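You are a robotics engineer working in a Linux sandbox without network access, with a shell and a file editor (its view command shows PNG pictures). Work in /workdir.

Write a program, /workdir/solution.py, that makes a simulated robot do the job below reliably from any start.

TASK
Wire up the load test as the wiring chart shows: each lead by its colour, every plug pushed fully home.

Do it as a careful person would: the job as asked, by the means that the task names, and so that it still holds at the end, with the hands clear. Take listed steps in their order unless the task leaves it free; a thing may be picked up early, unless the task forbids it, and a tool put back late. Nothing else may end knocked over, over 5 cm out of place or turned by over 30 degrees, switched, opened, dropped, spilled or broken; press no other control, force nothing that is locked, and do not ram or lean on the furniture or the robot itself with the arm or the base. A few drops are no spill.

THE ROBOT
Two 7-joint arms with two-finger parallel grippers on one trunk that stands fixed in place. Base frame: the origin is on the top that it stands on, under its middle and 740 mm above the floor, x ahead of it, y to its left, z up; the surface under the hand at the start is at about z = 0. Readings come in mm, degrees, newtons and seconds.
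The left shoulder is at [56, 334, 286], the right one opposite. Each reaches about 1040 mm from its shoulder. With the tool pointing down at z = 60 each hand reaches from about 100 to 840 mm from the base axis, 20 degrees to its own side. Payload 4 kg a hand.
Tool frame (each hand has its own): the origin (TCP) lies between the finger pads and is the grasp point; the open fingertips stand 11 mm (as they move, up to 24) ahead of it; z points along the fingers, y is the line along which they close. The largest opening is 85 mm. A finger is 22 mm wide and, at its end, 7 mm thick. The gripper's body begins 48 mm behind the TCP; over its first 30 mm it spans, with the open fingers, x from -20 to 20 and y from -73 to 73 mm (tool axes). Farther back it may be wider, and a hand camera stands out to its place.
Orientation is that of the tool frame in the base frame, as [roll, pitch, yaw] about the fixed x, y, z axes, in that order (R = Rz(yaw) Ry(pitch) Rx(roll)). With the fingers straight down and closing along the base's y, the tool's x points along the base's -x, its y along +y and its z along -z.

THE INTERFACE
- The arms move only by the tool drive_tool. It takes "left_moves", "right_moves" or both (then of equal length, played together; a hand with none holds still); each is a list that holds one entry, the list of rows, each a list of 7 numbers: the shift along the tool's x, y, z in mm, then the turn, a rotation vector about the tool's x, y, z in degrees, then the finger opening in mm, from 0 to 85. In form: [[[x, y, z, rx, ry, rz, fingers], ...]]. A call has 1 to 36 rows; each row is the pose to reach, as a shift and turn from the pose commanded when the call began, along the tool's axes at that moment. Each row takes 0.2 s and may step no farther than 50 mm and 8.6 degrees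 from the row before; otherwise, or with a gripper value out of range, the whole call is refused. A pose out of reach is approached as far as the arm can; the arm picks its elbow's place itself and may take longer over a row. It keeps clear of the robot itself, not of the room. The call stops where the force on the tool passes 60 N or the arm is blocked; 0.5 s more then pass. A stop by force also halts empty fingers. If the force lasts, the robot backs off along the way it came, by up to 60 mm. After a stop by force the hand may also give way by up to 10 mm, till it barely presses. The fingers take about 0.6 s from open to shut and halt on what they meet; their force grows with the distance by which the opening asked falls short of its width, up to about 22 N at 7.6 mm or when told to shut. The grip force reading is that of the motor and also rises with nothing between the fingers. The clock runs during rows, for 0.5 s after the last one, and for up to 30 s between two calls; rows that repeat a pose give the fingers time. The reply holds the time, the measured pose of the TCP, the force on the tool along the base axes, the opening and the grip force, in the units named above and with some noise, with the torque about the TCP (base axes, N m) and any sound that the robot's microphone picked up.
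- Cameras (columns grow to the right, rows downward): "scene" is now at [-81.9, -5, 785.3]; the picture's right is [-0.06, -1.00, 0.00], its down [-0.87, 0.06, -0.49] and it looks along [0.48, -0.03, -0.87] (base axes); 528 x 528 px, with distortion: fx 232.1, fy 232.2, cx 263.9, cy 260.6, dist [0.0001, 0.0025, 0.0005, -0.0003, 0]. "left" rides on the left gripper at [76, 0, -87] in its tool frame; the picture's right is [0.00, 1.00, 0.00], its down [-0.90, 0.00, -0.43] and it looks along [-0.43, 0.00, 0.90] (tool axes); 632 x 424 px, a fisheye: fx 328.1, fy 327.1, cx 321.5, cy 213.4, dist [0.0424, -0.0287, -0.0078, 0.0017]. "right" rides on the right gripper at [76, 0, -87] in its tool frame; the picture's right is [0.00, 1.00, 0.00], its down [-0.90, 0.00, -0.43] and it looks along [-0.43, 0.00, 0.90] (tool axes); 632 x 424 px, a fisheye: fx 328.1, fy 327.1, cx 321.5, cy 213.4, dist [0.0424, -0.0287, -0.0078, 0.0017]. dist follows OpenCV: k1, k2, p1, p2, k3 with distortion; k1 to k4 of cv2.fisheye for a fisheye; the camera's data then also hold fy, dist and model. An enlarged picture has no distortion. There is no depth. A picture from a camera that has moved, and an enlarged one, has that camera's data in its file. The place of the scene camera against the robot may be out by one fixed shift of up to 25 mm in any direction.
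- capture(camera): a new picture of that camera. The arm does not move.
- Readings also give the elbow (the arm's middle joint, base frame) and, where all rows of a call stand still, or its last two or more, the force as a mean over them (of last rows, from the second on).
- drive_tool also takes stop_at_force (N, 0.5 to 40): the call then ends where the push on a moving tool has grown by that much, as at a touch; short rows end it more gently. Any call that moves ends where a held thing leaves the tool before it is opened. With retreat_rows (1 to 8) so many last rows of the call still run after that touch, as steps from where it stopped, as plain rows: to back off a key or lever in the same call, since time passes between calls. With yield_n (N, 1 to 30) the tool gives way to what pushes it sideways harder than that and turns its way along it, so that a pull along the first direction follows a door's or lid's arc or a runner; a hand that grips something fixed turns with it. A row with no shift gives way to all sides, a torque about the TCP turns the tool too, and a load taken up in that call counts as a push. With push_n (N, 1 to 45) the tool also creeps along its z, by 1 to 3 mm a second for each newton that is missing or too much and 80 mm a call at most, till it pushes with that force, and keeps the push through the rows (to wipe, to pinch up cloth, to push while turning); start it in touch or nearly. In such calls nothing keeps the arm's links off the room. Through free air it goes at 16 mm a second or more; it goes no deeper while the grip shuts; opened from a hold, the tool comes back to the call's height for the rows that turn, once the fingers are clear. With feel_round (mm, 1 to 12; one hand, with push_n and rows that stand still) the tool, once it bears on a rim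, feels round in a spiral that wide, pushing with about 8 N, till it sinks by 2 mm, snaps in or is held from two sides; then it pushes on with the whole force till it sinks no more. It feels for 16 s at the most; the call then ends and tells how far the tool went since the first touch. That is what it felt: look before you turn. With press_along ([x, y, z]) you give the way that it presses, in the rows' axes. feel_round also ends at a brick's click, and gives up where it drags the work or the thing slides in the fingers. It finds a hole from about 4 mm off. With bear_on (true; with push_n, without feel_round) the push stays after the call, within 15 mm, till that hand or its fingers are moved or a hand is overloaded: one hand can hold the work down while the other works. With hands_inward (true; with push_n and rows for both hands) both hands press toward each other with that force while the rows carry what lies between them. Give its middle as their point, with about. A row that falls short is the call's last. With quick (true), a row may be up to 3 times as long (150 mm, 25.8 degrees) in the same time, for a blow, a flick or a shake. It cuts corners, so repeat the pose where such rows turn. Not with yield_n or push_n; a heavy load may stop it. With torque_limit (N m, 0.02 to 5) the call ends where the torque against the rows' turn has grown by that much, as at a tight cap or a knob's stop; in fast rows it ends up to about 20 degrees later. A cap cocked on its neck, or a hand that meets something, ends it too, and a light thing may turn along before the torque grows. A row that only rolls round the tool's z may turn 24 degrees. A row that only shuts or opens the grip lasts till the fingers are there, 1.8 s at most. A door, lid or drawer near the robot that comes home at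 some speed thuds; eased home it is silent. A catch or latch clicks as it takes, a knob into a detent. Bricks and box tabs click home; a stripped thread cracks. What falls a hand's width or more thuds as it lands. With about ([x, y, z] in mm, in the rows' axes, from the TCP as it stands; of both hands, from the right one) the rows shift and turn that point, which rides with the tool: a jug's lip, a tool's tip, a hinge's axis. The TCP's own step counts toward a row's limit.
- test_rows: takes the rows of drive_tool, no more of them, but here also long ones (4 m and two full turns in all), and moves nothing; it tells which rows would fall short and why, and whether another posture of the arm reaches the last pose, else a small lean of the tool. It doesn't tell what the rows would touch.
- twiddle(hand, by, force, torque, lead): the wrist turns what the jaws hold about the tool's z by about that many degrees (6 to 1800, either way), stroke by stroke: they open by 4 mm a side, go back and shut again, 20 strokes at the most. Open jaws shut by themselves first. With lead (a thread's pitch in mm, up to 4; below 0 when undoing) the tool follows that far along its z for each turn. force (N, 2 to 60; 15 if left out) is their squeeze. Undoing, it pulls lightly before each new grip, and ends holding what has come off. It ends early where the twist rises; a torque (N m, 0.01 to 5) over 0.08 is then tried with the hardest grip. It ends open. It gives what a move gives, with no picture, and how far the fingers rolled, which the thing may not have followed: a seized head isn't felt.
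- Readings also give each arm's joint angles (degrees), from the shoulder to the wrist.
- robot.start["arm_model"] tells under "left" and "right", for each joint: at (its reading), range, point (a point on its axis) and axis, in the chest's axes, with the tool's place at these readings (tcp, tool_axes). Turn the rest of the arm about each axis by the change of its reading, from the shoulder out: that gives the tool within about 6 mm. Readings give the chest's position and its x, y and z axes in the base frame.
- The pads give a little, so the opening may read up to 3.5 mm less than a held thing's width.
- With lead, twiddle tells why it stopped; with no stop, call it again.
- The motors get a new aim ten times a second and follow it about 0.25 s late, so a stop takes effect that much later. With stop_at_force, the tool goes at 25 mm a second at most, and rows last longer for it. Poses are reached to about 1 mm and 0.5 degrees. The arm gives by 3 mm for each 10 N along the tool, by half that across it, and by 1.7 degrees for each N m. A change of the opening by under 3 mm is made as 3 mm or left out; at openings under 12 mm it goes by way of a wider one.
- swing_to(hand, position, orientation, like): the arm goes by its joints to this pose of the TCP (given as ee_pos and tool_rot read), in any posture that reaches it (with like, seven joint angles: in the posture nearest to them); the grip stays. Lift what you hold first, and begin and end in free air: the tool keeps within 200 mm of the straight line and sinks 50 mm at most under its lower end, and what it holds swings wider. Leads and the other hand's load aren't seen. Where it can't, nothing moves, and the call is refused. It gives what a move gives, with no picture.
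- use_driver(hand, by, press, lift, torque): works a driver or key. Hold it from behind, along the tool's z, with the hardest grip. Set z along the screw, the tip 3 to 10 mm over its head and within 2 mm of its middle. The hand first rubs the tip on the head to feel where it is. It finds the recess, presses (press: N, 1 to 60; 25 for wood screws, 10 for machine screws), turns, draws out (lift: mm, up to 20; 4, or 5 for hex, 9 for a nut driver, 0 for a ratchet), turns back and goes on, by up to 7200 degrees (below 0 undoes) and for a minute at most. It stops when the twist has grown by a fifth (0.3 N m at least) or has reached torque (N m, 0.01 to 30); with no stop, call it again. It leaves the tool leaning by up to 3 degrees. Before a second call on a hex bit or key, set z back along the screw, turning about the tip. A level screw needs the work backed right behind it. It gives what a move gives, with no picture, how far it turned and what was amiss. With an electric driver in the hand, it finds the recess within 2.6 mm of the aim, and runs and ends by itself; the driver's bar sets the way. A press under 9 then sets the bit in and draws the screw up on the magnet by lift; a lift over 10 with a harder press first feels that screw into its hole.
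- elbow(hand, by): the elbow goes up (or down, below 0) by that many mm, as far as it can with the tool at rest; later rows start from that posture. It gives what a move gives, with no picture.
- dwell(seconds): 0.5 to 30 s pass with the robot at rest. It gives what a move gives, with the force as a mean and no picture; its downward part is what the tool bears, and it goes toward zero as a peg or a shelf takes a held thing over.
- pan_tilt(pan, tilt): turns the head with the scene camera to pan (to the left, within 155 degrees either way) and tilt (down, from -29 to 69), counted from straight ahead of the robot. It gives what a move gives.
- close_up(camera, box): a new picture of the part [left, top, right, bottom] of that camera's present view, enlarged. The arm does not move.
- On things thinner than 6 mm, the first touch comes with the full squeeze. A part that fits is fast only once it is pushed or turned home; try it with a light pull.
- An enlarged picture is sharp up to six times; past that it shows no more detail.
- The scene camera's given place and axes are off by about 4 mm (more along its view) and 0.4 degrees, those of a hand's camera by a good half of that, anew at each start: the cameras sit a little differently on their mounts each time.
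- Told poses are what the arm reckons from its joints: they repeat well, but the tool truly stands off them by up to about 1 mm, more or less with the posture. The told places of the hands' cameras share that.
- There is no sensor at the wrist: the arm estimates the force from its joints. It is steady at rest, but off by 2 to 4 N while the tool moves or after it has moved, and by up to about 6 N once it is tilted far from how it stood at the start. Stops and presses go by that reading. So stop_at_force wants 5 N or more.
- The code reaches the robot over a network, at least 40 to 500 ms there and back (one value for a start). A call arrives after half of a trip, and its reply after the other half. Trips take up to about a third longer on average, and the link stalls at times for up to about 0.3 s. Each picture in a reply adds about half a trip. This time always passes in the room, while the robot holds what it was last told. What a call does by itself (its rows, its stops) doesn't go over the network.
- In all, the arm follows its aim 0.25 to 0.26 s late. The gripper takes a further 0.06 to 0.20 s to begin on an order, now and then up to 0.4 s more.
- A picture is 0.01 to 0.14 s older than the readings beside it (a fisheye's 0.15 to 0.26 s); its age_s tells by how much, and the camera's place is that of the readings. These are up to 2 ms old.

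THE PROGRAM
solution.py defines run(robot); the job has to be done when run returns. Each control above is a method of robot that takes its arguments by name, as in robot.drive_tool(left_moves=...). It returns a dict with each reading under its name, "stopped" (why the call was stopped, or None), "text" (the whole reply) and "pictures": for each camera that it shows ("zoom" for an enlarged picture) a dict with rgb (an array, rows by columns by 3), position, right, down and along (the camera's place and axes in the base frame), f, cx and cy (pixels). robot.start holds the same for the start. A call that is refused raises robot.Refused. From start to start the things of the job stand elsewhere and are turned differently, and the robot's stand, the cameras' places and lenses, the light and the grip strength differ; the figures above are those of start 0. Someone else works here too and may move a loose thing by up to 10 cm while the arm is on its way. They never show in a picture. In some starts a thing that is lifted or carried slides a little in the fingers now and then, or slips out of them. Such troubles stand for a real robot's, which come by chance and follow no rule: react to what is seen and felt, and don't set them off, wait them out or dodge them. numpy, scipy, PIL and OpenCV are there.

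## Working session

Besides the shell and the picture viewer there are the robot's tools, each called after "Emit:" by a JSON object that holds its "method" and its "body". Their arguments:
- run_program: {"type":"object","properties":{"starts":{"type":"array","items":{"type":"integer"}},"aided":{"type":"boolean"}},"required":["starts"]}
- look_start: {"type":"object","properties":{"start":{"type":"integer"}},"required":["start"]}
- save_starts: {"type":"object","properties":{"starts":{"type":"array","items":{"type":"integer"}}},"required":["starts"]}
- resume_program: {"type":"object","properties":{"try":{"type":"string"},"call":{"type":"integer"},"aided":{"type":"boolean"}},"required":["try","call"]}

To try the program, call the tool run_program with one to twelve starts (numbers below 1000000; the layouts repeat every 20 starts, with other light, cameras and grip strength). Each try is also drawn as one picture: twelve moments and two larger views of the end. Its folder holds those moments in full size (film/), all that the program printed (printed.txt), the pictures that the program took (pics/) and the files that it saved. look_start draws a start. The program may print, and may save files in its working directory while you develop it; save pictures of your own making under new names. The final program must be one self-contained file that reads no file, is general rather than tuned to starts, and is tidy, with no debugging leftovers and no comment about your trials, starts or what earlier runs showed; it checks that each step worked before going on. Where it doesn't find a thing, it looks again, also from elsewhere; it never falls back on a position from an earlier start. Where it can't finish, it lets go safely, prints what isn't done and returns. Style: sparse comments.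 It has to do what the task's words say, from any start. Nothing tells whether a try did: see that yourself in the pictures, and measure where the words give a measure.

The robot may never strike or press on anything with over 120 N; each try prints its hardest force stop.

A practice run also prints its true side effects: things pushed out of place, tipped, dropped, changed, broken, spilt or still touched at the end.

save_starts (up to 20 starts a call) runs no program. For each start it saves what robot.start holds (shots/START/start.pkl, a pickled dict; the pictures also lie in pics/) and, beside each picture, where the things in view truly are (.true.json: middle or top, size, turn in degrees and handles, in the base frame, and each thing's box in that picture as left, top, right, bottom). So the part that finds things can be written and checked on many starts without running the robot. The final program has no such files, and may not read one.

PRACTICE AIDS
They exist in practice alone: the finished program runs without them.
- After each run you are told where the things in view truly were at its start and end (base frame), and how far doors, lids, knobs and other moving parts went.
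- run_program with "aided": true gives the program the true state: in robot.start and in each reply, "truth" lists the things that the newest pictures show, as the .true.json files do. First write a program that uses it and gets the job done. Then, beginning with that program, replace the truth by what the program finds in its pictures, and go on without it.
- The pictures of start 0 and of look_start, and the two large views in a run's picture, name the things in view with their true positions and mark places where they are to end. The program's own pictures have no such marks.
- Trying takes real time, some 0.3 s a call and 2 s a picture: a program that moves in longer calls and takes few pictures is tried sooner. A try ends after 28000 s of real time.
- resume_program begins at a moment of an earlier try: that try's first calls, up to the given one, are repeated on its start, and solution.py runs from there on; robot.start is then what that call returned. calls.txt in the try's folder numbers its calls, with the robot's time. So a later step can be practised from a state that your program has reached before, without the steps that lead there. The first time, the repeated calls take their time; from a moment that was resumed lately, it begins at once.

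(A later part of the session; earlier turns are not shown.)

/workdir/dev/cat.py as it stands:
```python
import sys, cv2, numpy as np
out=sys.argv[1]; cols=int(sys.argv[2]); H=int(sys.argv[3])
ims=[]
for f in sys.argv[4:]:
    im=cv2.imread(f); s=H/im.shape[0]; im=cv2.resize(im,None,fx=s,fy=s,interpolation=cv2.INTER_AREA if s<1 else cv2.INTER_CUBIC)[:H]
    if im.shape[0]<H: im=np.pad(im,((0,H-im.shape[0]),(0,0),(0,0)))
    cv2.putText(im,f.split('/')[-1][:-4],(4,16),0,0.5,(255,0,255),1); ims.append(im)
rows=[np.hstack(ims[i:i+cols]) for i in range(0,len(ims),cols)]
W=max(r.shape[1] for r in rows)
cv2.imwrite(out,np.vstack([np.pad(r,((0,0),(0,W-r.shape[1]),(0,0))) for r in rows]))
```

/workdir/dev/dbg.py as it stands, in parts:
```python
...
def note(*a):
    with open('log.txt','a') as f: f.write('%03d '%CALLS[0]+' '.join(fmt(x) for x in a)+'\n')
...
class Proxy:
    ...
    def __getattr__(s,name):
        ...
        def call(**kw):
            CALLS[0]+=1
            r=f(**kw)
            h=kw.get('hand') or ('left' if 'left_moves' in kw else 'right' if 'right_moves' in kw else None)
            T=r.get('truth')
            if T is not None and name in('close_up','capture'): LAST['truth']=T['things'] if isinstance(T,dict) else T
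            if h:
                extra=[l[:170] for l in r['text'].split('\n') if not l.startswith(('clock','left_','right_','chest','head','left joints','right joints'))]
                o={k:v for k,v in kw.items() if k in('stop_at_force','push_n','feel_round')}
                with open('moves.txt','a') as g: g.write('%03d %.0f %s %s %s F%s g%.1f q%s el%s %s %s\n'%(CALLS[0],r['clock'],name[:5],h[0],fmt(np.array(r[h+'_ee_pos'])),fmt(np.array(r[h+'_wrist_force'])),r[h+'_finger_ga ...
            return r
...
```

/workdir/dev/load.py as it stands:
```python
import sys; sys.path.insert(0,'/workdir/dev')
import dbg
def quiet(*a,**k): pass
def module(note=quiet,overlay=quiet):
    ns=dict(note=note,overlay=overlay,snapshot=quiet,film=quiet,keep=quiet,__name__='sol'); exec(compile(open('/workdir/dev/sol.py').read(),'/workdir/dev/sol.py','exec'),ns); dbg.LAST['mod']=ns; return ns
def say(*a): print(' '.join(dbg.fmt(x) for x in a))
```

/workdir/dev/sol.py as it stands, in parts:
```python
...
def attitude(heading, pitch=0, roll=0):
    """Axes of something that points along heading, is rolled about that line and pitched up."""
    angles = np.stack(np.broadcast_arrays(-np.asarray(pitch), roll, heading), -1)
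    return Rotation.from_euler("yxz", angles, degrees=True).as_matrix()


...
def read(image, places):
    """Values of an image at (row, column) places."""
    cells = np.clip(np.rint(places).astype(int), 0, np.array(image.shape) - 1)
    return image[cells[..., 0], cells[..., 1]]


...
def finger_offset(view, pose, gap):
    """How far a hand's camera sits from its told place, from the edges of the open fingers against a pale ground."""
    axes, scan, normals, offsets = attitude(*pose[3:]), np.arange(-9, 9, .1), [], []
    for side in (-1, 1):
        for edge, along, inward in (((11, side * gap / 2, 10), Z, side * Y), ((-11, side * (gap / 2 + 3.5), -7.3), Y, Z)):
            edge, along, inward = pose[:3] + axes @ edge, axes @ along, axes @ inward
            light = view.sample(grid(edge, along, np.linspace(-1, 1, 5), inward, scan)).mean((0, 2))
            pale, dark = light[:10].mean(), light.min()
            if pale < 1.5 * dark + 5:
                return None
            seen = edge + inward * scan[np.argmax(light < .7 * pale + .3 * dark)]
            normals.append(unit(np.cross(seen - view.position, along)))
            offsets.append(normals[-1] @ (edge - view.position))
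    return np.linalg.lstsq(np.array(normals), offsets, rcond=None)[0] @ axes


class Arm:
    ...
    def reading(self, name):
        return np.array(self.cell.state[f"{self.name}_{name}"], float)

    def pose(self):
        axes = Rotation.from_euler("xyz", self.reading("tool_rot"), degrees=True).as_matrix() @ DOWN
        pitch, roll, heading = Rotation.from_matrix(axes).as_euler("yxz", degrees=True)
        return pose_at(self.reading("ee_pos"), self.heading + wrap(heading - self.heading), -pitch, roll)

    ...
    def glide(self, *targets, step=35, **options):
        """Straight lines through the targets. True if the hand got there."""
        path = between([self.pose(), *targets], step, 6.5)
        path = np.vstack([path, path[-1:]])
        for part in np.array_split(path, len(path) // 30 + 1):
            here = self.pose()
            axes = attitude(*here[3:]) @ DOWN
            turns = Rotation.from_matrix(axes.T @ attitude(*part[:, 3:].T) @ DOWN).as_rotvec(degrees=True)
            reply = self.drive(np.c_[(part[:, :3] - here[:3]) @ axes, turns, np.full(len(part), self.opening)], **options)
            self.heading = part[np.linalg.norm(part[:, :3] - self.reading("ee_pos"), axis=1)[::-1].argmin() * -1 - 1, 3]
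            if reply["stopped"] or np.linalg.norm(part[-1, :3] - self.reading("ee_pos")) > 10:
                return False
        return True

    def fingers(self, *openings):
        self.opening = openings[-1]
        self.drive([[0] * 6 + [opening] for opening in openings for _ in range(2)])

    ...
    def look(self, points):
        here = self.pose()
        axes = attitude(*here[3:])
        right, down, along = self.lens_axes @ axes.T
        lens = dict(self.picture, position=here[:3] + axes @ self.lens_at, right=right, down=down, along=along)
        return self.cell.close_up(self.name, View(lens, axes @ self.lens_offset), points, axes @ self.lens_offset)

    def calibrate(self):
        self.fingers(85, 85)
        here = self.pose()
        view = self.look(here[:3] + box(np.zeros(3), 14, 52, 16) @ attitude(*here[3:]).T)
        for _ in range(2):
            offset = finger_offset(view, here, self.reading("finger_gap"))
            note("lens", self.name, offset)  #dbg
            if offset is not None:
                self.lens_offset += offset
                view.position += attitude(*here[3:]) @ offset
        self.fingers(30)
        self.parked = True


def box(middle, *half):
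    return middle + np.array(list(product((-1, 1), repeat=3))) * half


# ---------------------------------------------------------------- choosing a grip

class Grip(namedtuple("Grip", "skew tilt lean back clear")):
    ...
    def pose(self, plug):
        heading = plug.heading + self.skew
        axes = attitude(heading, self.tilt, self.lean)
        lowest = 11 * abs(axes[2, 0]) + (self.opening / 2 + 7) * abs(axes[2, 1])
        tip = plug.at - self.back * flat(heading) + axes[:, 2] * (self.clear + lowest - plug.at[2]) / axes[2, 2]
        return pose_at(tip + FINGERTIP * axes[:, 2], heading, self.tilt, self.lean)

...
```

```bash
cd /workdir; python - <<'E'
import re
s=open('dev/sol.py').read()
a=s.index("    def calibrate(self):"); b=s.index("def box(middle")
s=s[:a]+'''    def calibrate(self):
        """Measures how the camera sits on its mount, by the hand's own fingers."""
        self.fingers(85, 85)
        for turn in ((0, 0, 0), (20, -25, 0), (-30, -15, 0)):
            if any(turn):
                self.glide(self.pose() + np.r_[0, 0, 0, turn])
            here = self.pose()
            axes, gap = attitude(*here[3:]), self.reading("finger_gap")
            view = self.look(here[:3] + box(np.zeros(3), 14, 52, 16) @ axes.T)
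            offset = finger_offset(view, here, gap)
            view.position += axes @ np.nan_to_num(offset)
            rest = finger_offset(view, here, gap)
            note("lens", self.name, offset, rest)  #dbg
            if np.linalg.norm(offset) < 10 and np.linalg.norm(rest) < .7:
                self.lens_offset = offset + rest
                break
        self.fingers(30)


'''+s[b:]
s=s.replace('''            if pale < 1.5 * dark + 5:
                return None
''','''            if pale < 1.5 * dark + 5:
                return np.full(3, np.nan)
''')
s=s.replace('''            self.heading = part[np.linalg.norm(part[:, :3] - self.reading("ee_pos"), axis=1)[::-1].argmin() * -1 - 1, 3]
''','''            nearest = min(part[::-1], key=lambda pose: np.linalg.norm(pose[:3] - self.reading("ee_pos")))
            self.heading = nearest[3]
''')
open('dev/sol.py','w').write(s)
E
python -c "
import sys; sys.path.insert(0,'dev')
from load import *
module()"
```

```text
(no output)
```

Emit:
{"method": "run_program", "body": {"starts": [40,41,42,47], "aided": true}}

```text
start 40: the program ran to its end; ended at 695 s after 269 calls; force stops 0; side effects: none; picture: runs/010_start40/film.png
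truly, at the start (base frame, mm): red test lead middle [301.0, 82.0, 3.0]; red plug middle [312.0, 297.0, 6.0], turned 144.0 degrees; red plug middle [299.0, -133.0, 6.0], turned -93.0 degrees; black test lead middle [175.0, 86.0, 3.0]; black plug middle [144.0, 297.0, 6.0], turned -158.0 degrees; black plug middle [229.0, -122.0, 6.0], turned -49.0 degrees; yellow test lead middle [161.0, -71.0, 2.0]; yellow plug middle [119.0, 138.0, 6.0], turned -148.0 degrees; yellow plug middle [207.0, -279.0, 6.0], turned -84.0 degrees; green test lead middle [310.0, 12.0, 2.0]; green plug middle [326.0, 226.0, 6.0], turned 62.0 degrees; green plug middle [291.0, -201.0, 6.0], turned -161.0 degrees; blue test lead middle [207.0, 27.0, 3.0]; blue plug middle [264.0, 233.0, 6.0], turned 45.0 degrees; blue plug middle [143.0, -178.0, 6.0], turned -108.0 degrees; bench supply middle [423.0, 285.0, 58.0], turned -90.0 degrees
truly, at the end (base frame, mm): red test lead middle [200.0, 246.0, 20.0]; red plug middle [357.0, 309.0, 36.0], turned -90.0 degrees; red plug middle [255.0, 173.0, 35.0], turned -84.0 degrees; black test lead middle [171.0, 83.0, 2.0]; black plug middle [144.0, 296.0, 6.0], turned 128.0 degrees; black plug middle [210.0, -128.0, 6.0], turned 72.0 degrees; yellow test lead middle [171.0, -69.0, 2.0]; yellow plug middle [119.0, 139.0, 6.0], turned 165.0 degrees; yellow plug middle [207.0, -280.0, 6.0], turned 127.0 degrees; green test lead middle [245.0, -151.0, 16.0]; green plug middle [357.0, -211.0, 36.0], turned 90.0 degrees; green plug middle [357.0, -101.0, 36.0], turned 89.0 degrees; blue test lead middle [240.0, -123.0, 15.0]; blue plug middle [284.0, 31.0, 36.0], turned -69.0 degrees; blue plug middle [357.0, -259.0, 36.0], turned -104.0 degrees; bench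 supply middle [423.0, 285.0, 58.0], turned -90.0 degrees
Not done: black lead not in the supply; red lead not in the board; black lead not in the board; yellow lead not in the board; blue lead not in the board; yellow lead not in the ammeter.

start 41: the program ran to its end; ended at 1051 s after 399 calls; force stops 0; side effects: none; picture: runs/010_start41/film.png
truly, at the start (base frame, mm): red test lead middle [336.0, 74.0, 2.0]; red plug middle [338.0, 289.0, 6.0], turned 75.0 degrees; red plug middle [333.0, -141.0, 6.0], turned 49.0 degrees; black test lead middle [245.0, 101.0, 2.0]; black plug middle [262.0, 315.0, 6.0], turned 119.0 degrees; black plug middle [232.0, -114.0, 6.0], turned 64.0 degrees; yellow test lead middle [165.0, 15.0, 2.0]; yellow plug middle [148.0, 229.0, 6.0], turned 144.0 degrees; yellow plug middle [183.0, -199.0, 6.0], turned 122.0 degrees; green test lead middle [302.0, 3.0, 3.0]; green plug middle [315.0, 217.0, 6.0], turned 77.0 degrees; green plug middle [298.0, -211.0, 6.0], turned 85.0 degrees; blue test lead middle [301.0, -82.0, 2.0]; blue plug middle [259.0, 128.0, 6.0], turned -94.0 degrees; blue plug middle [337.0, -294.0, 6.0], turned -41.0 degrees; bench supply middle [423.0, 285.0, 58.0], turned -90.0 degrees
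truly, at the end (base frame, mm): red test lead middle [174.0, 278.0, 4.0]; red plug middle [141.0, 117.0, 9.0], turned 36.0 degrees; red plug middle [337.0, 300.0, 6.0], turned 34.0 degrees; black test lead middle [118.0, 208.0, 4.0]; black plug middle [261.0, 231.0, 7.0], turned 148.0 degrees; black plug middle [170.0, 83.0, 6.0], turned -29.0 degrees; yellow test lead middle [168.0, 17.0, 2.0]; yellow plug middle [148.0, 229.0, 6.0], turned 126.0 degrees; yellow plug middle [232.0, -185.0, 6.0], turned 131.0 degrees; green test lead middle [247.0, -164.0, 17.0]; green plug middle [357.0, -91.0, 36.0], turned 93.0 degrees; green plug middle [357.0, -211.0, 36.0], turned 90.0 degrees; blue test lead middle [274.0, -114.0, 14.0]; blue plug middle [357.0, -259.0, 36.0], turned 80.0 degrees; blue plug middle [358.0, 31.0, 36.0], turned -110.0 degrees; bench supply middle [424.0, 285.0, 58.0], turned -90.0 degrees
Not done: red lead not in the supply; black lead not in the supply; red lead not in the board; black lead not in the board; yellow lead not in the board; yellow lead not in the ammeter; green lead not in the ammeter.

start 42: the program ran to its end; ended at 1004 s after 387 calls; force stops 0; side effects: none; picture: runs/010_start42/film.png
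truly, at the start (base frame, mm): red test lead middle [289.0, 18.0, 2.0]; red plug middle [287.0, 233.0, 6.0], turned 76.0 degrees; red plug middle [290.0, -197.0, 6.0], turned 49.0 degrees; black test lead middle [198.0, 123.0, 2.0]; black plug middle [180.0, 337.0, 6.0], turned 130.0 degrees; black plug middle [216.0, -91.0, 6.0], turned 79.0 degrees; yellow test lead middle [151.0, 50.0, 2.0]; yellow plug middle [152.0, 265.0, 6.0], turned 139.0 degrees; yellow plug middle [149.0, -165.0, 6.0], turned 117.0 degrees; green test lead middle [326.0, -34.0, 2.0]; green plug middle [324.0, 181.0, 6.0], turned 51.0 degrees; green plug middle [331.0, -249.0, 6.0], turned 91.0 degrees; blue test lead middle [250.0, -61.0, 2.0]; blue plug middle [250.0, 154.0, 6.0], turned 114.0 degrees; blue plug middle [248.0, -276.0, 6.0], turned 55.0 degrees; bench supply middle [401.0, 288.0, 58.0], turned -89.0 degrees
truly, at the end (base frame, mm): red test lead middle [248.0, 235.0, 15.0]; red plug middle [358.0, 175.0, 36.0], turned 33.0 degrees; red plug middle [357.0, 317.0, 36.0], turned 103.0 degrees; black test lead middle [101.0, 189.0, 5.0]; black plug middle [165.0, 86.0, 6.0], turned 81.0 degrees; black plug middle [248.0, 228.0, 6.0], turned 63.0 degrees; yellow test lead middle [246.0, 19.0, 15.0]; yellow plug middle [357.0, -53.0, 36.0], turned 78.0 degrees; yellow plug middle [358.0, 73.0, 36.0], turned 120.0 degrees; green test lead middle [326.0, -34.0, 2.0]; green plug middle [324.0, 181.0, 6.0], turned 51.0 degrees; green plug middle [331.0, -249.0, 6.0], turned 91.0 degrees; blue test lead middle [275.0, -114.0, 14.0]; blue plug middle [358.0, 31.0, 36.0], turned -26.0 degrees; blue plug middle [357.0, -259.0, 36.0], turned -67.0 degrees; bench supply middle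 [423.0, 292.0, 58.0], turned -91.0 degrees
Not done: black lead not in the supply; black lead not in the board; green lead not in the ammeter; green lead not in the load.

start 47: the program ran to its end; ended at 868 s after 342 calls; force stops 0; side effects: none; picture: runs/010_start47/film.png
truly, at the start (base frame, mm): red test lead middle [286.0, 23.0, 2.0]; red plug middle [274.0, 237.0, 6.0], turned 79.0 degrees; red plug middle [298.0, -192.0, 6.0], turned 52.0 degrees; black test lead middle [175.0, -21.0, 2.0]; black plug middle [143.0, 191.0, 6.0], turned 114.0 degrees; black plug middle [206.0, -234.0, 6.0], turned 73.0 degrees; yellow test lead middle [237.0, -210.0, 4.0]; yellow plug middle [198.0, -9.0, 6.0], turned -99.0 degrees; yellow plug middle [296.0, -410.0, 6.0], turned 3.0 degrees; green test lead middle [327.0, -118.0, 2.0]; green plug middle [315.0, 96.0, 6.0], turned 53.0 degrees; green plug middle [340.0, -333.0, 6.0], turned 93.0 degrees; blue test lead middle [244.0, -140.0, 2.0]; blue plug middle [252.0, 75.0, 6.0], turned 106.0 degrees; blue plug middle [234.0, -355.0, 6.0], turned 60.0 degrees; dummy load middle [423.0, -335.0, 55.0], turned -90.0 degrees
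truly, at the end (base frame, mm): red test lead middle [250.0, 129.0, 12.0]; red plug middle [358.0, 76.0, 36.0], turned 37.0 degrees; red plug middle [356.0, 207.0, 36.0], turned -99.0 degrees; black test lead middle [245.0, 101.0, 17.0]; black plug middle [358.0, 34.0, 36.0], turned 89.0 degrees; black plug middle [357.0, 159.0, 36.0], turned 97.0 degrees; yellow test lead middle [246.0, -90.0, 15.0]; yellow plug middle [357.0, -153.0, 36.0], turned 90.0 degrees; yellow plug middle [358.0, -26.0, 36.0], turned 93.0 degrees; green test lead middle [331.0, -127.0, 2.0]; green plug middle [315.0, 88.0, 6.0], turned 74.0 degrees; green plug middle [359.0, -339.0, 6.0], turned 101.0 degrees; blue test lead middle [271.0, -211.0, 22.0]; blue plug middle [357.0, -359.0, 36.0], turned 90.0 degrees; blue plug middle [358.0, -68.0, 36.0], turned 143.0 degrees; dummy load middle [423.0, -335.0, 55.0], turned -90.0 degrees
Not done: green lead not in the ammeter; green lead not in the load.
```

```bash
cd /workdir; cut -c1-200 runs/010_start40/log.txt | grep -v -e plugs -e check | head -120
```

```text
004 lens left [-2.0 0.26 0.28] [0.00 -0.00 -0.00]
009 lens right [-0.10 0.45 -0.70] [0.00 0.00 0.05]
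016 pairs [[369.7 324.8 369.7 275.6] [368.7 82.2 368.1 39.4] [369.3 187.1 368.7 143.6] [368.1 -46.9 367.7 -95.9] [367.1 -208.6 366.5 -257.7]]
022 sockets [10.2 -7.3 -18.4] 5 [366.8 309.2 366.8 261.1 367.0 175.0 367.0 133.1 367.3 72.8 367.3 30.9 368.2 -52.9 368.2 -100.6 368.2 -211.0 368.2 -259.2]
025 plans ((l blu 232 5 0.80) (r gre -198 7 0.90) (r red -129 0 1.0) (l blu 232 9 1.0) (r blu 232 5 1.2) (r red -129 2 1.2))
025 PLAN left (blue [264.0 232.0 6.0] 72.0 0.98) (0 16 0 2.5 2) 5 0 [75.7 -196.9 0.00]
028 closely [-1.0 -2.3 0.00] 3.6 0.98 at [263.7 232.6 6.0]
028    err [-0.26 -0.39 0.00]
031 gripped [0.60 -0.45 -0.50 0.05 0.10 -0.10] 11.9
036 hold [1.2 -0.48 2.3] 0.61
036    err [0.00 -0.18 -0.65]
036 ring 5 [0.00 0.25 0.50] 1.0
039 touch 5 short 4.6 [0.00 -0.04 -1.6 -0.23 -0.53 -0.10]
040 pushed True end [1.9 -0.14 -1.2 -0.40 -1.1 0.00]
045 plans ((l blu -135 9 -6.5) (r gre -199 7 0.90) (r red -128 0 1.0) (r red -128 2 1.2) (r red 296 2 1.3) (r red 296 0 1.4))
045 PLAN left (blue [126.0 -135.0 6.0] -60.0 0.99) (40 16 0 2.5 2) 9 0 None
048 closely [0.43 -1.1 0.00] -2.3 0.96 at [127.8 -138.7 6.0]
048    err [-0.18 0.27 0.00]
052 gripped [0.15 -0.58 0.20 0.02 0.10 0.00] 11.9
055 hold [0.28 -1.4 36.3] -0.53
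055    err [-4.9 -0.24 -3.7]
055 ring 9 [0.00 0.25 -0.25] 0.99
058 touch 9 short 10.5 [0.00 -0.38 -0.95 -0.02 -0.30 0.29]
059 pushed True end [-4.6 -0.48 -0.35 -0.07 -1.1 0.48]
064 plans ((r gre -199 7 0.90) (r red -129 0 1.2) (r red 296 2 1.3) (r red 296 0 1.3) (r red -129 2 1.4) (r gre -199 8 1.5))
064 PLAN right (green [290.0 -199.0 6.0] -90.0 0.92) (0 16 0 2.5 2) 7 -10 [71.5 -220.4 0.00]
067 closely [1.6 -1.5 0.00] 2.6 0.99 at [291.8 -203.5 6.0]
067    err [0.75 -2.5 0.00]
070 gripped [0.18 -0.23 0.50 -0.32 0.00 0.19] 11.9
075 hold [-0.49 -0.90 0.66] 0.83
075    err [2.1 -0.06 -1.5]
075 ring 7 [0.00 0.00 0.00] 1.2
078 touch 7 short 3.6 [0.00 -1.0 -1.3 0.04 -0.60 -0.00]
079 pushed True end [2.2 -1.0 -0.84 0.32 -1.2 -0.13]
084 plans ((l gre -158 8 -8.0) (r gre -158 8 -5.7) (r red 281 2 2.2) (r red 281 0 2.3) (r red -139 0 2.6) (l yel -276 4 2.6))
084 PLAN left (green [155.0 -158.0 6.0] -30.0 0.98) (0 16 0 2.5 2) 8 0 None
087 closely [0.12 -0.12 0.00] 4.1 0.96 at [157.8 -159.4 6.0]
087    err [-0.18 0.57 0.00]
090 gripped [-1.1 0.17 -0.10 0.26 -0.20 0.00] 11.9
093 hold [0.81 -0.18 2.1] 0.83
093    err [0.23 -0.09 -0.14]
093 ring 8 [0.00 0.00 -0.25] 1.3
096 touch 8 short 6.5 [0.00 0.39 -0.80 0.13 -0.28 0.10]
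097 pushed True end [0.49 0.29 -0.30 0.02 -0.88 0.38]
102 plans ((r red 281 2 2.2) (r red 281 0 2.3) (l yel -276 4 2.5) (r yel -276 4 2.6) (r red -139 0 2.6) (r bla -124 1 2.6))
102 PLAN right (red [312.0 281.0 6.0] 96.0 0.90) (-40 24 0 2.5 4.3) 2 0 [68.7 206.4 0.00]
105 closely [-2.5 -0.62 0.00] -0.03 1.0 at [309.2 283.4 6.0]
105    err [-1.8 0.36 0.00]
109 gripped [0.03 0.01 1.2 -0.07 0.40 0.00] 12.2
114 hold [-1.9 -2.4 30.6] -0.26
114    err [-8.1 -1.5 -4.7]
114 ring 2 [0.00 0.50 1.0] 1.0
117 touch 2 short 21.6 [0.00 0.59 0.10 0.32 -0.40 0.27]
117 pushed False end [-16.0 0.59 0.10 0.32 -0.40 0.27]
120 hold [-3.0 -4.1 30.1] -0.52
120    err [-2.9 -1.4 -6.6]
120 ring 2 [0.00 0.00 0.75] 1.1
123 touch 2 short 16.1 [0.00 0.19 -0.45 0.06 -0.20 -0.09]
124 felt 2.4 [0.00 0.89 -4.1 0.06 -0.69 -1.9]
125 pushed False end [5.2 1.1 -5.1 0.17 -1.1 -1.9]
128 hold [-2.8 -1.7 13.6] 0.46
128    err [6.7 0.20 6.3]
128 ring 2 [0.00 0.00 1.0] 1.2
131 touch 2 short 3.9 [0.00 0.39 -0.65 0.44 -0.68 -0.08]
132 pushed False end [8.3 1.5 1.3 0.50 -0.68 -0.00]
135 hold [0.75 -0.74 17.1] -0.71
135    err [11.5 0.45 10.6]
135 ring 2 [0.00 0.50 1.0] 0.70
138 touch 2 short 0.16 [0.00 0.19 0.25 -0.10 -0.08 0.00]
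139 pushed False end [7.4 0.49 -0.05 -0.10 -0.08 0.00]
142 FAILED
147 plans ((r red 180 0 1.4) (r red 180 2 1.7) (l yel -276 4 2.5) (r yel -276 4 2.6) (r bla -129 1 2.6) (r bla -129 3 2.9))
147 PLAN right (red [250.0 180.7 6.0] -60.0 0.92) (0 16 0 2.5 2) 0 0 [68.3 107.9 0.00]
150 closely [1.7 -4.7 0.00] -1.7 0.96 at [253.1 173.4 6.0]
150    err [0.15 -0.62 0.00]
153 gripped [0.06 -0.11 -0.60 -0.01 0.40 0.19] 11.9
158 hold [-0.45 0.23 2.6] 0.75
158    err [0.58 0.04 -0.87]
158 ring 0 [0.00 0.50 0.50] 1.3
161 touch 0 short 11.2 [0.00 -0.55 -1.2 0.07 -0.44 -0.38]
161 pushed False end [-16.0 -0.55 -1.2 0.07 -0.44 -0.38]
164 hold [-1.0 -2.2 35.2] -0.55
164    err [-5.1 0.09 -4.5]
164 ring 0 [0.00 0.25 0.75] 1.1
167 touch 0 short 11.0 [0.00 -0.70 -1.4 0.00 -0.54 0.00]
168 pushed False end [-6.8 -0.40 -1.1 0.08 -1.1 -0.38]
171 hold [-1.1 -2.0 35.0] -0.55
171    err [-5.4 0.20 -3.7]
171 ring 0 [0.00 0.00 0.75] 1.0
174 touch 0 short 8.4 [0.00 -0.25 -1.2 0.14 -0.44 -0.19]
175 pushed True end [-2.9 -0.15 -0.76 0.22 -1.3 -0.57]
180 plans ((r red 79 2 -7.4) (l yel -276 4 2.5) (r yel -276 4 2.6) (r bla -129 1 2.6) (r bla -129 3 2.9) (r yel -276 6 3.2))
180 PLAN right (red [156.4 79.2 6.0] -36.0 0.98) (-10 24 0 2.5 4.3) 2 0 None
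183 closely [1.5 -1.0 0.00] -1.2 0.92 at [160.3 76.3 6.0]
183    err [1.3 0.35 -1.0]
186 gripped [0.16 0.13 0.40 -0.34 -0.10 0.09] 11.9
189 hold [-3.5 -3.7 31.5] -0.17
189    err [-1.9 -0.12 -7.9]
189 ring 2 [0.00 0.25 1.2] 1.2
192 touch 2 short 5.6 [0.00 -0.26 -0.95 0.00 -0.00 0.00]
193 pushed False end [-4.4 -0.16 -0.45 0.08 -0.60 -0.28]
196 hold [-3.0 -3.6 31.2] -0.27
196    err [-1.9 0.00 -6.9]
196 ring 2 [0.00 0.00 0.25] 1.2
199 touch 2 short 10.4 [0.00 -0.61 0.65 -0.12 -0.30 -0.27]
200 pushed False end [-4.3 0.29 0.45 0.44 -0.60 -0.37]
203 hold [-3.2 -4.1 31.5] -0.27
203    err [-2.0 0.29 -7.3]
203 ring 2 [0.00 0.75 1.0] 1.2
206 touch 2 short 9.7 [0.00 -0.56 -0.20 0.02 0.10 -0.18]
207 pushed False end [-4.5 0.04 -0.10 0.16 -0.70 -0.55]
210 hold [-3.3 -3.9 31.4] -0.27
210    err [-1.2 -0.40 -7.3]
210 ring 2 [0.00 -0.50 -0.25] 1.2
213 touch 2 short 15.1 [0.00 -0.21 0.35 0.06 0.10 -0.09]
214 felt 8.3 [0.00 -0.91 1.8 0.30 -1.7 0.00]
215 pushed False end [-5.2 0.59 1.8 0.63 -2.7 -0.19]
218 FAILED
223 plans ((r red 180 2 -8.0) (l blu 33 5 -8.0) (r blu 33 5 -8.0) (l red 180 2 -5.8) (l yel -276 4 2.5) (r yel -276 4 2.6))
223 PLAN right (red [266.0 180.8 6.0] 6.0 0.85) (0 16 0 2.5 2) 2 0 None
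```

View /workdir/runs/010_start40/film.png

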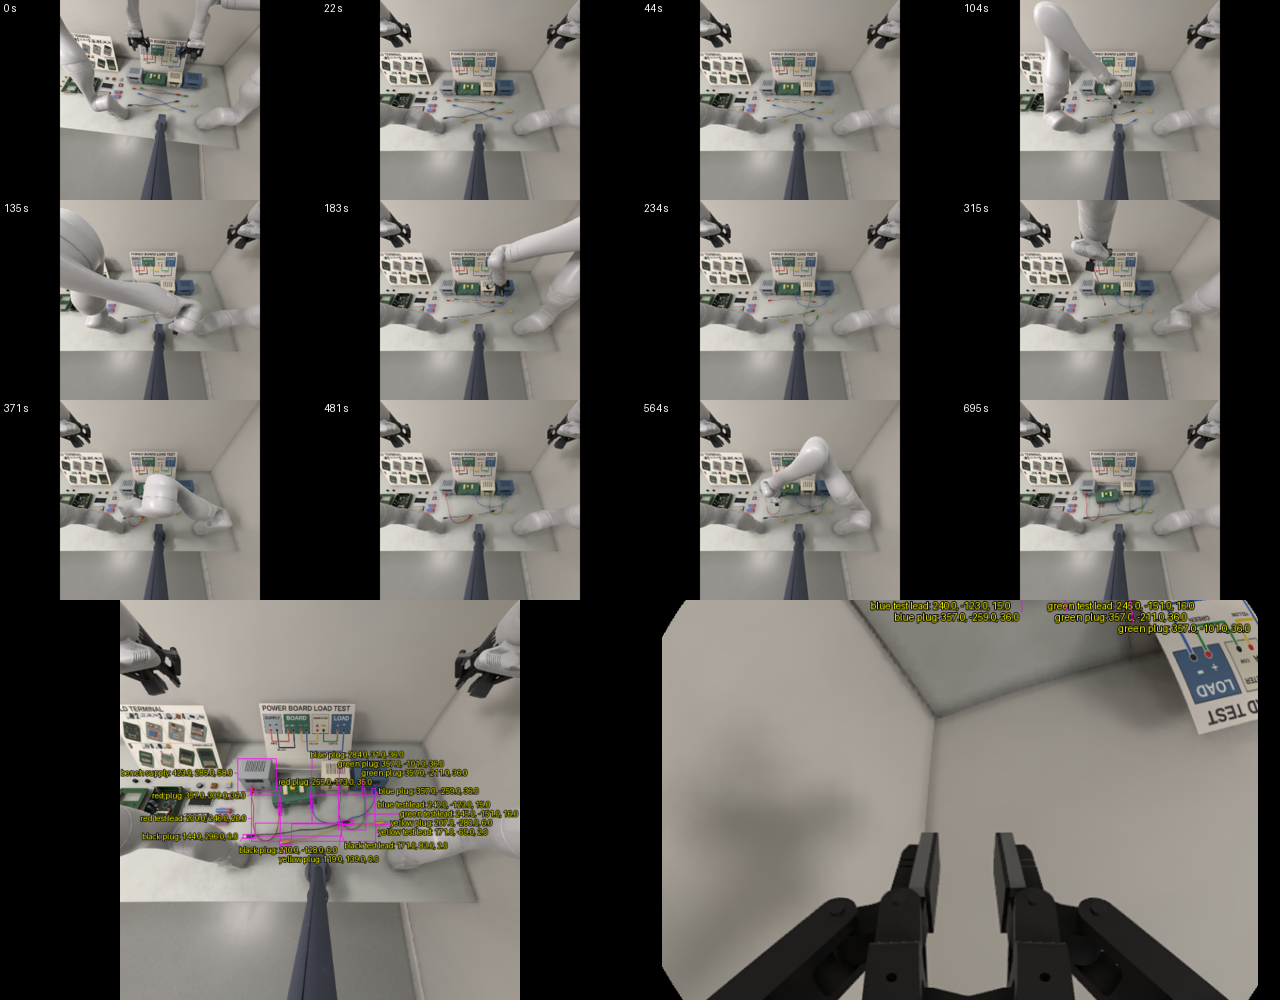

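```bash
cd /workdir; grep real runs/010_start4*/log.txt; cd runs/010_start40; python ../../dev/cat.py ../../dev/v.png 4 330 o036.jpg o055.jpg o093.jpg o114.jpg o158.jpg o164.jpg o189.jpg o210.jpg; sed -n '/^223/,$p' log.txt | grep -v -e plugs -e check | cut -c1-160
```

```text
runs/010_start40/log.txt:269 real 1205.9
runs/010_start41/log.txt:399 real 1920.1
runs/010_start42/log.txt:387 real 1679.8
runs/010_start47/log.txt:342 real 1502.4
223 plans ((r red 180 2 -8.0) (l blu 33 5 -8.0) (r blu 33 5 -8.0) (l red 180 2 -5.8) (l yel -276 4 2.5) (r yel -276 4 2.6))
223 PLAN right (red [266.0 180.8 6.0] 6.0 0.85) (0 16 0 2.5 2) 2 0 None
226 not seen ((red [265.0 173.0 6.0] 198.0 0.60) (red [332.2 178.3 6.0] 12.0 0.50) (red [283.1 175.7 6.0] 6.0 0.45))
226 FAILED
231 plans ((l blu 33 5 -8.0) (r blu 33 5 -8.0) (r red 181 2 -6.6) (l red 181 2 -4.8) (l yel -276 4 2.5) (r yel -276 4 2.6))
231 PLAN left (blue [301.0 33.6 6.0] 12.0 0.92) (0 16 0 2.5 2) 5 0 None
234 not seen ((blue [321.0 38.6 6.0] 12.0 0.71))
234 FAILED
239 plans ((r red 181 2 -6.6) (l blu 34 5 -6.5) (r blu 34 5 -6.5) (l red 181 2 -4.8) (l yel -276 4 2.5) (r yel -276 4 2.6))
239 PLAN right (red [275.0 181.6 6.0] 6.0 0.85) (-20 16 0 2.5 2) 2 0 None
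242 not seen ()
242 FAILED
247 plans ((l blu 33 5 -6.6) (r blu 33 5 -6.6) (r red 181 2 -5.6) (l red 181 2 -3.8) (l yel -276 4 2.5) (r yel -276 4 2.6))
247 PLAN left (blue [301.0 33.6 6.0] 12.0 0.92) (-20 16 0 2.5 2) 5 0 None
250 not seen ((blue [322.2 26.3 6.0] 354.0 0.57))
250 FAILED
255 plans ((r red 181 2 -5.6) (l blu 33 5 -5.6) (r blu 33 5 -5.4) (l red 181 2 -3.8) (l yel -276 4 2.5) (r yel -276 4 2.6))
255 PLAN right (red [275.0 181.6 6.0] 6.0 0.85) (20 16 0 2.5 2) 2 0 None
258 not seen ()
258 FAILED
263 plans ((l blu 33 5 -5.6) (r blu 33 5 -5.4) (r red 181 2 -3.5) (l red 181 2 -2.8) (l yel -276 4 2.5) (r yel -276 4 2.6))
263 PLAN left (blue [301.0 33.6 6.0] 12.0 0.92) (20 16 0 2.5 2) 5 0 None
266 not seen ((blue [317.7 50.9 6.0] 30.0 0.46))
266 FAILED
269 real 1205.9
```

View /workdir/dev/v.png

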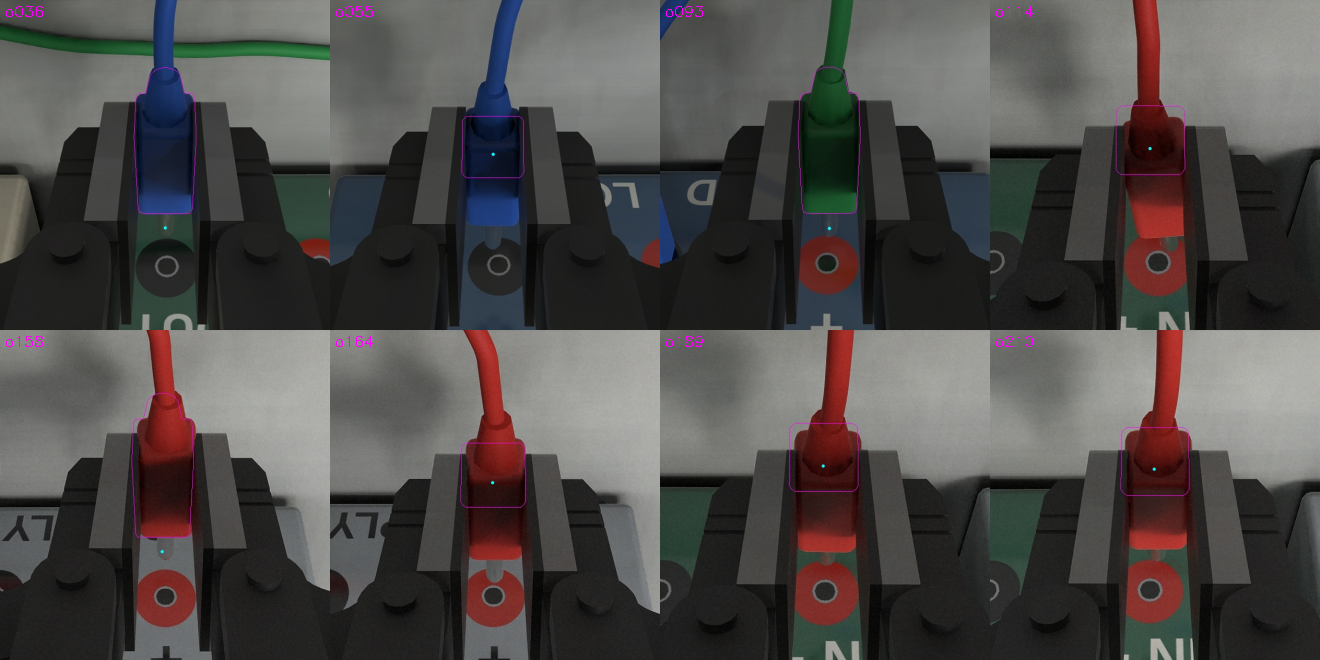

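```bash
cd /workdir/runs/010_start40; awk '($1>=36 && $1<=42) || ($1>=156 && $1<=176) || ($1>=187 && $1<=218)' moves.txt | sed -e 's/ q\[.*el\[[^]]*\]//' -e "s/'stop_at_force'/s/" | cut -c1-230
```

```text
037 106 drive l [318.1 31.0 58.7] F[-0.80 -0.70 0.30] g11.9  
038 107 drive l [320.2 30.5 57.6] F[0.20 -1.2 1.0] g11.9  
039 110 drive l [337.4 31.1 56.2] F[-0.20 -0.40 1.8] g11.9 {s: 7} ["stopped in row 12 (left hand): the force on the tool changed by as much as was asked; the commanded pose now lies on the row's line, as far along as the tool got"
040 113 drive l [343.9 31.0 56.6] F[-10.5 1.6 4.7] g11.9 {s: 28} ['heard: snap']
041 115 drive l [343.9 31.0 56.5] F[-0.50 0.80 1.4] g24.1  
042 117 drive l [333.2 31.8 199.4] F[0.00 0.10 1.1] g24.1  
156 437 drive r [210.0 197.3 322.5] F[1.7 -0.20 -0.40] g11.9  
157 441 drive r [302.4 309.0 61.7] F[0.00 0.50 -0.70] g11.9  
159 443 drive r [319.0 309.8 57.9] F[1.9 1.6 -1.0] g11.9  
160 444 drive r [321.5 309.9 57.7] F[1.6 1.7 -0.30] g11.9  
161 447 drive r [332.4 309.2 56.3] F[-0.10 0.40 -3.2] g11.9 {s: 7} ["stopped in row 10 (right hand): the force on the tool changed by as much as was asked; the commanded pose now lies on the row's line, as far along as the tool go
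162 449 drive r [318.1 309.8 57.5] F[1.7 0.40 0.30] g11.9  
163 450 drive r [307.3 309.0 62.6] F[2.3 1.9 -1.7] g11.9  
165 452 drive r [324.5 310.0 56.8] F[-0.10 -0.10 0.10] g11.9  
166 453 drive r [326.5 308.9 57.8] F[0.90 0.40 -0.10] g11.9  
167 456 drive r [337.4 308.8 56.4] F[3.5 3.1 -3.2] g11.9 {s: 7} ["stopped in row 8 (right hand): the force on the tool changed by as much as was asked; the commanded pose now lies on the row's line, as far along as the tool got"]
168 459 drive r [341.6 309.1 56.7] F[-12.5 -6.0 -0.60] g11.9 {s: 28} 
169 461 drive r [339.2 309.2 56.3] F[1.3 -2.0 -5.6] g11.9  
170 463 drive r [307.2 310.2 63.3] F[1.4 0.80 -0.20] g11.9  
172 465 drive r [324.6 308.2 57.7] F[0.20 2.0 -0.70] g11.9  
173 466 drive r [326.1 309.6 58.1] F[-0.80 0.00 -1.1] g11.9  
174 470 drive r [340.0 309.0 56.6] F[0.00 0.60 -2.5] g11.9 {s: 7} ["stopped in row 13 (right hand): the force on the tool changed by as much as was asked; the commanded pose now lies on the row's line, as far along as the tool got
175 473 drive r [345.5 309.1 57.0] F[-11.1 -5.6 2.9] g11.9 {s: 28} ['heard: snap']
176 475 drive r [345.5 309.0 56.9] F[0.40 -0.50 -1.1] g24.1  
187 502 drive r [136.0 101.8 89.9] F[0.80 0.40 -1.1] g11.9  
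188 506 drive r [298.6 175.0 65.5] F[1.1 -0.10 -0.30] g11.9  
190 508 drive r [315.2 175.6 62.7] F[0.10 -0.20 -0.50] g11.9  
191 509 drive r [317.8 175.8 62.8] F[0.80 -0.80 0.20] g11.9  
192 512 drive r [333.9 175.0 61.4] F[4.1 1.4 -2.0] g11.9 {s: 7} ["stopped in row 11 (right hand): the force on the tool changed by as much as was asked; the commanded pose now lies on the row's line, as far along as the tool got"]
193 515 drive r [335.1 175.1 61.9] F[-11.8 -3.4 0.70] g11.9 {s: 28} 
194 517 drive r [324.0 175.3 62.1] F[1.5 1.0 -0.70] g11.9  
195 518 drive r [298.4 175.0 66.2] F[1.5 1.1 -0.10] g11.9  
197 521 drive r [315.5 174.6 61.0] F[1.9 0.50 -0.20] g11.9  
198 522 drive r [317.3 175.5 61.3] F[1.6 0.60 0.30] g11.9  
199 524 drive r [329.1 174.4 62.0] F[0.20 0.90 0.40] g11.9 {s: 7} ["stopped in row 9 (right hand): the force on the tool changed by as much as was asked; the commanded pose now lies on the row's line, as far along as the tool got"
200 528 drive r [335.2 175.3 61.8] F[-16.2 -5.5 3.7] g11.9 {s: 28} 
201 530 drive r [334.8 175.3 60.9] F[3.0 1.1 -2.5] g11.9  
202 531 drive r [295.5 175.4 66.6] F[1.6 0.80 -1.0] g11.9  
204 534 drive r [315.0 175.6 61.9] F[0.90 0.50 0.00] g11.9  
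205 535 drive r [317.8 175.1 62.5] F[0.30 0.70 -0.70] g11.9  
206 538 drive r [329.8 175.2 61.9] F[0.00 -1.2 -0.50] g11.9 {s: 7} ["stopped in row 10 (right hand): the force on the tool changed by as much as was asked; the commanded pose now lies on the row's line, as far along as the tool go
207 541 drive r [335.0 175.8 62.0] F[-16.5 -6.1 1.8] g11.9 {s: 28} 
208 543 drive r [334.7 175.3 61.4] F[3.3 1.2 -4.5] g11.9  
209 545 drive r [295.3 175.6 67.3] F[0.20 1.0 -0.20] g11.9  
211 547 drive r [315.4 174.6 60.2] F[0.70 0.30 -0.20] g11.9  
212 549 drive r [317.6 174.8 61.4] F[1.3 -0.30 -0.60] g11.9  
213 551 drive r [324.4 174.3 61.2] F[-0.50 -0.40 -0.30] g11.9 {s: 7} ["stopped in row 7 (right hand): the force on the tool changed by as much as was asked; the commanded pose now lies on the row's line, as far along as the tool g
214 559 drive r [332.1 173.6 62.6] F[0.30 0.50 -0.90] g11.9 {'push_n': 9, 'feel_round': 6} ['the right tool went since the first touch: [7.4, -0.9, 1.2]', 'stopped in row 5 (right hand): it sank and bears again, or is held from tw
215 562 drive r [335.2 175.1 62.6] F[-17.0 -1.9 4.3] g11.9 {s: 28} 
216 564 drive r [334.4 175.0 61.9] F[5.5 3.9 -4.4] g11.9  
217 567 drive r [238.6 175.1 59.0] F[-5.2 -6.4 14.3] g11.9  
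218 568 drive r [238.6 174.5 57.7] F[-0.40 -0.60 -2.2] g11.9 {s: 8} ["stopped in row 3 (right hand): the force on the tool changed by as much as was asked; the commanded pose now lies on the row's line, as far along as the tool go
```

```bash
cd /workdir/runs; ls 010_start40 | head -20; ls 010_start40/pics | wc -l; grep -n -E "^ *(167|168|169)\b" 010_start40/calls.txt | cut -c1-700; grep -h "stop_at_force': 28" 010_start4[127]/moves.txt | sed -e 's/ q\[.*el\[[^]]*\]//' -e "s/'stop_at_force'/s/" | cut -c1-130; grep -h -A1 "stop_at_force': 34" 010_start42/moves.txt | cut -c1-250
```

```text
calls.txt
film
film.png
k036.pkl
k055.pkl
k075.pkl
k093.pkl
k114.pkl
k120.pkl
k128.pkl
k135.pkl
k158.pkl
k164.pkl
k171.pkl
k189.pkl
k196.pkl
k203.pkl
k210.pkl
log.txt
moves.txt
130
167:167 455.8 s drive_tool
168:168 459.4 s drive_tool
169:169 461.1 s drive_tool
044 128 drive r [345.4 -97.3 56.9] F[-21.2 -0.10 2.7] g12.0 {s: 28} 
052 152 drive r [346.1 -97.1 55.1] F[-11.8 -1.5 1.8] g12.0 {s: 28} 
060 172 drive r [343.0 -98.0 53.2] F[-16.9 0.10 3.9] g12.0 {s: 28} 
067 185 drive r [347.6 -87.6 54.3] F[-18.1 -1.8 -0.30] g12.0 {s: 28} 
090 260 drive l [344.2 -259.2 59.7] F[-13.7 3.6 4.0] g12.0 {s: 28} ['heard: snap']
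108 300 drive l [344.0 30.8 60.0] F[-10.3 -0.50 1.8] g12.0 {s: 28} ['heard: snap']
136 384 drive r [337.9 176.1 59.6] F[-15.5 -3.6 2.3] g12.0 {s: 28} 
144 401 drive r [338.1 175.8 60.1] F[-18.2 -3.6 4.2] g12.0 {s: 28} 
152 420 drive r [338.8 174.8 59.4] F[-16.8 -2.7 2.6] g12.0 {s: 28} 
175 493 drive r [338.4 309.2 55.1] F[-11.0 -1.5 -2.7] g12.0 {s: 28} 
182 504 drive r [338.7 309.1 54.9] F[-12.3 0.10 1.9] g12.0 {s: 28} 
189 516 drive r [338.2 309.5 55.1] F[-12.5 -2.8 -2.2] g12.0 {s: 28} 
196 528 drive r [338.4 309.1 55.1] F[-10.9 -1.7 2.0] g12.0 {s: 28} 
219 605 drive r [328.8 312.1 58.2] F[-20.3 -1.4 2.3] g12.0 {s: 28} 
226 615 drive r [339.6 309.9 55.0] F[-13.9 -2.4 1.1] g12.0 {s: 28} 
233 627 drive r [339.2 310.1 55.4] F[-9.9 -0.40 0.20] g12.0 {s: 28} 
240 642 drive r [339.3 309.5 54.7] F[-8.8 -0.70 0.80] g12.0 {s: 28} 
314 872 drive l [343.1 -211.3 58.3] F[-21.7 6.4 5.4] g12.0 {s: 28} ['heard: snap']
339 926 drive l [339.6 -92.2 61.1] F[-18.9 0.40 3.8] g12.0 {s: 28} 
346 938 drive l [339.8 -91.6 60.5] F[-19.1 3.2 5.3] g12.0 {s: 28} 
353 951 drive l [339.3 -91.7 60.9] F[-17.7 3.8 2.6] g12.0 {s: 28} 
380 1004 drive l [342.4 -91.4 56.7] F[-15.6 0.10 2.8] g12.0 {s: 28} ['heard: snap']
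054 159 drive r [332.8 316.3 57.3] F[-14.2 -4.7 3.8] g12.1 {s: 28} 
061 173 drive r [332.8 317.1 56.7] F[-14.6 -2.3 -1.5] g12.1 {s: 28} 
068 186 drive r [338.6 317.7 57.2] F[-11.2 -1.4 -0.30] g12.1 {s: 28} ['heard: snap']
086 230 drive r [340.0 176.1 57.1] F[-12.0 -2.4 -1.2] g12.1 {s: 28} 
093 243 drive r [341.0 176.3 57.6] F[-14.2 -3.8 0.40] g12.1 {s: 28} 
101 259 drive r [345.5 176.9 58.2] F[-10.4 -4.3 3.4] g12.1 {s: 28} ['heard: snap']
121 330 drive l [345.4 31.4 57.1] F[-12.2 2.4 2.3] g12.1 {s: 28} ['heard: snap']
139 372 drive l [337.2 -259.8 63.1] F[-14.3 6.6 3.4] g12.4 {s: 28} 
147 391 drive l [343.6 -259.9 63.9] F[-16.6 5.4 4.6] g12.1 {s: 28} ['heard: snap']
167 458 drive r [330.4 269.9 57.2] F[-15.6 -3.1 -1.5] g12.1 {s: 28} 
174 470 drive r [334.6 270.4 57.2] F[-16.1 -4.0 0.40] g12.1 {s: 28} 
181 484 drive r [327.2 273.2 61.0] F[-16.5 -2.2 1.7] g12.1 {s: 28} 
188 497 drive r [327.3 272.6 62.5] F[-18.4 -6.7 2.8] g12.1 {s: 28} 
211 568 drive r [325.3 272.2 60.6] F[-19.5 -7.0 4.8] g12.1 {s: 28} 
218 581 drive r [325.3 271.9 59.9] F[-19.8 -5.9 3.9] g12.1 {s: 28} 
225 594 drive r [325.3 272.2 59.7] F[-15.6 -3.0 2.7] g12.1 {s: 28} 
232 607 drive r [325.1 272.4 60.0] F[-16.7 -4.1 3.0] g12.1 {s: 28} 
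274 720 drive r [347.5 74.0 58.3] F[-14.4 -2.4 2.8] g12.1 {s: 28} ['heard: snap']
340 887 drive r [345.4 -52.2 60.9] F[-13.2 -1.9 2.7] g12.1 {s: 28} ['heard: snap']
360 950 drive r [326.4 271.8 65.4] F[-18.3 -4.1 2.2] g12.1 {s: 28} 
367 963 drive r [326.3 271.4 65.2] F[-17.8 -3.8 2.5] g12.1 {s: 28} 
374 976 drive r [326.3 272.1 65.5] F[-17.3 -3.4 2.4] g12.1 {s: 28} 
381 989 drive r [326.6 272.4 64.7] F[-24.3 -4.2 3.3] g12.1 {s: 28} 
040 104 drive r [336.6 209.2 56.1] F[-20.5 -6.5 2.5] g11.9 {s: 28} 
047 116 drive r [338.6 208.7 56.3] F[-17.3 -5.2 4.4] g11.9 {s: 28} 
054 129 drive r [336.8 208.7 55.8] F[-21.0 -4.4 1.5] g11.9 {s: 28} 
062 149 drive r [342.4 208.4 56.3] F[-17.4 -4.9 5.8] g11.9 {s: 28} ['heard: snap']
092 231 drive r [338.7 75.3 58.8] F[-19.5 -3.6 4.6] g11.9 {s: 28} 
099 243 drive r [337.2 75.2 58.2] F[-22.8 -3.0 5.4] g11.9 {s: 28} 
107 260 drive r [344.5 75.6 59.5] F[-17.2 -1.0 2.0] g11.9 {s: 28} ['heard: snap']
135 347 drive l [339.7 -24.9 59.2] F[-24.9 -3.3 -3.3] g11.9 {s: 28} ['heard: snap']
153 384 drive l [345.3 -153.0 57.4] F[-11.0 1.3 1.2] g11.9 {s: 28} ['heard: snap']
173 448 drive r [333.4 160.0 56.6] F[-22.0 -3.7 0.20] g11.9 {s: 28} 
188 502 drive r [339.2 159.6 57.6] F[-25.6 -4.2 3.2] g11.9 {s: 28} ['heard: snap']
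225 588 drive r [342.1 33.6 59.0] F[-24.7 -4.2 6.1] g11.9 {s: 28} 
233 612 drive r [346.5 33.1 60.9] F[-18.8 -2.5 2.4] g11.9 {s: 28} ['heard: snap']
254 674 drive l [345.1 -67.6 57.7] F[-11.9 1.2 -0.90] g11.9 {s: 28} ['heard: snap']
279 718 drive l [339.1 -355.2 58.8] F[-12.5 3.4 2.5] g11.9 {s: 28} ['heard: snap']
027 62 drive r [337.6 289.9 69.5] F[-18.9 0.20 0.80] g0.0 q[74 52 -3 81 50 35 61] el[152 -12 545] {'stop_at_force': 34} 
028 64 drive r [328.5 284.8 69.0] F[-0.20 -0.10 -0.60] g0.0 q[76 51 -1 81 51 36 58] el[140  -8 546]  
```

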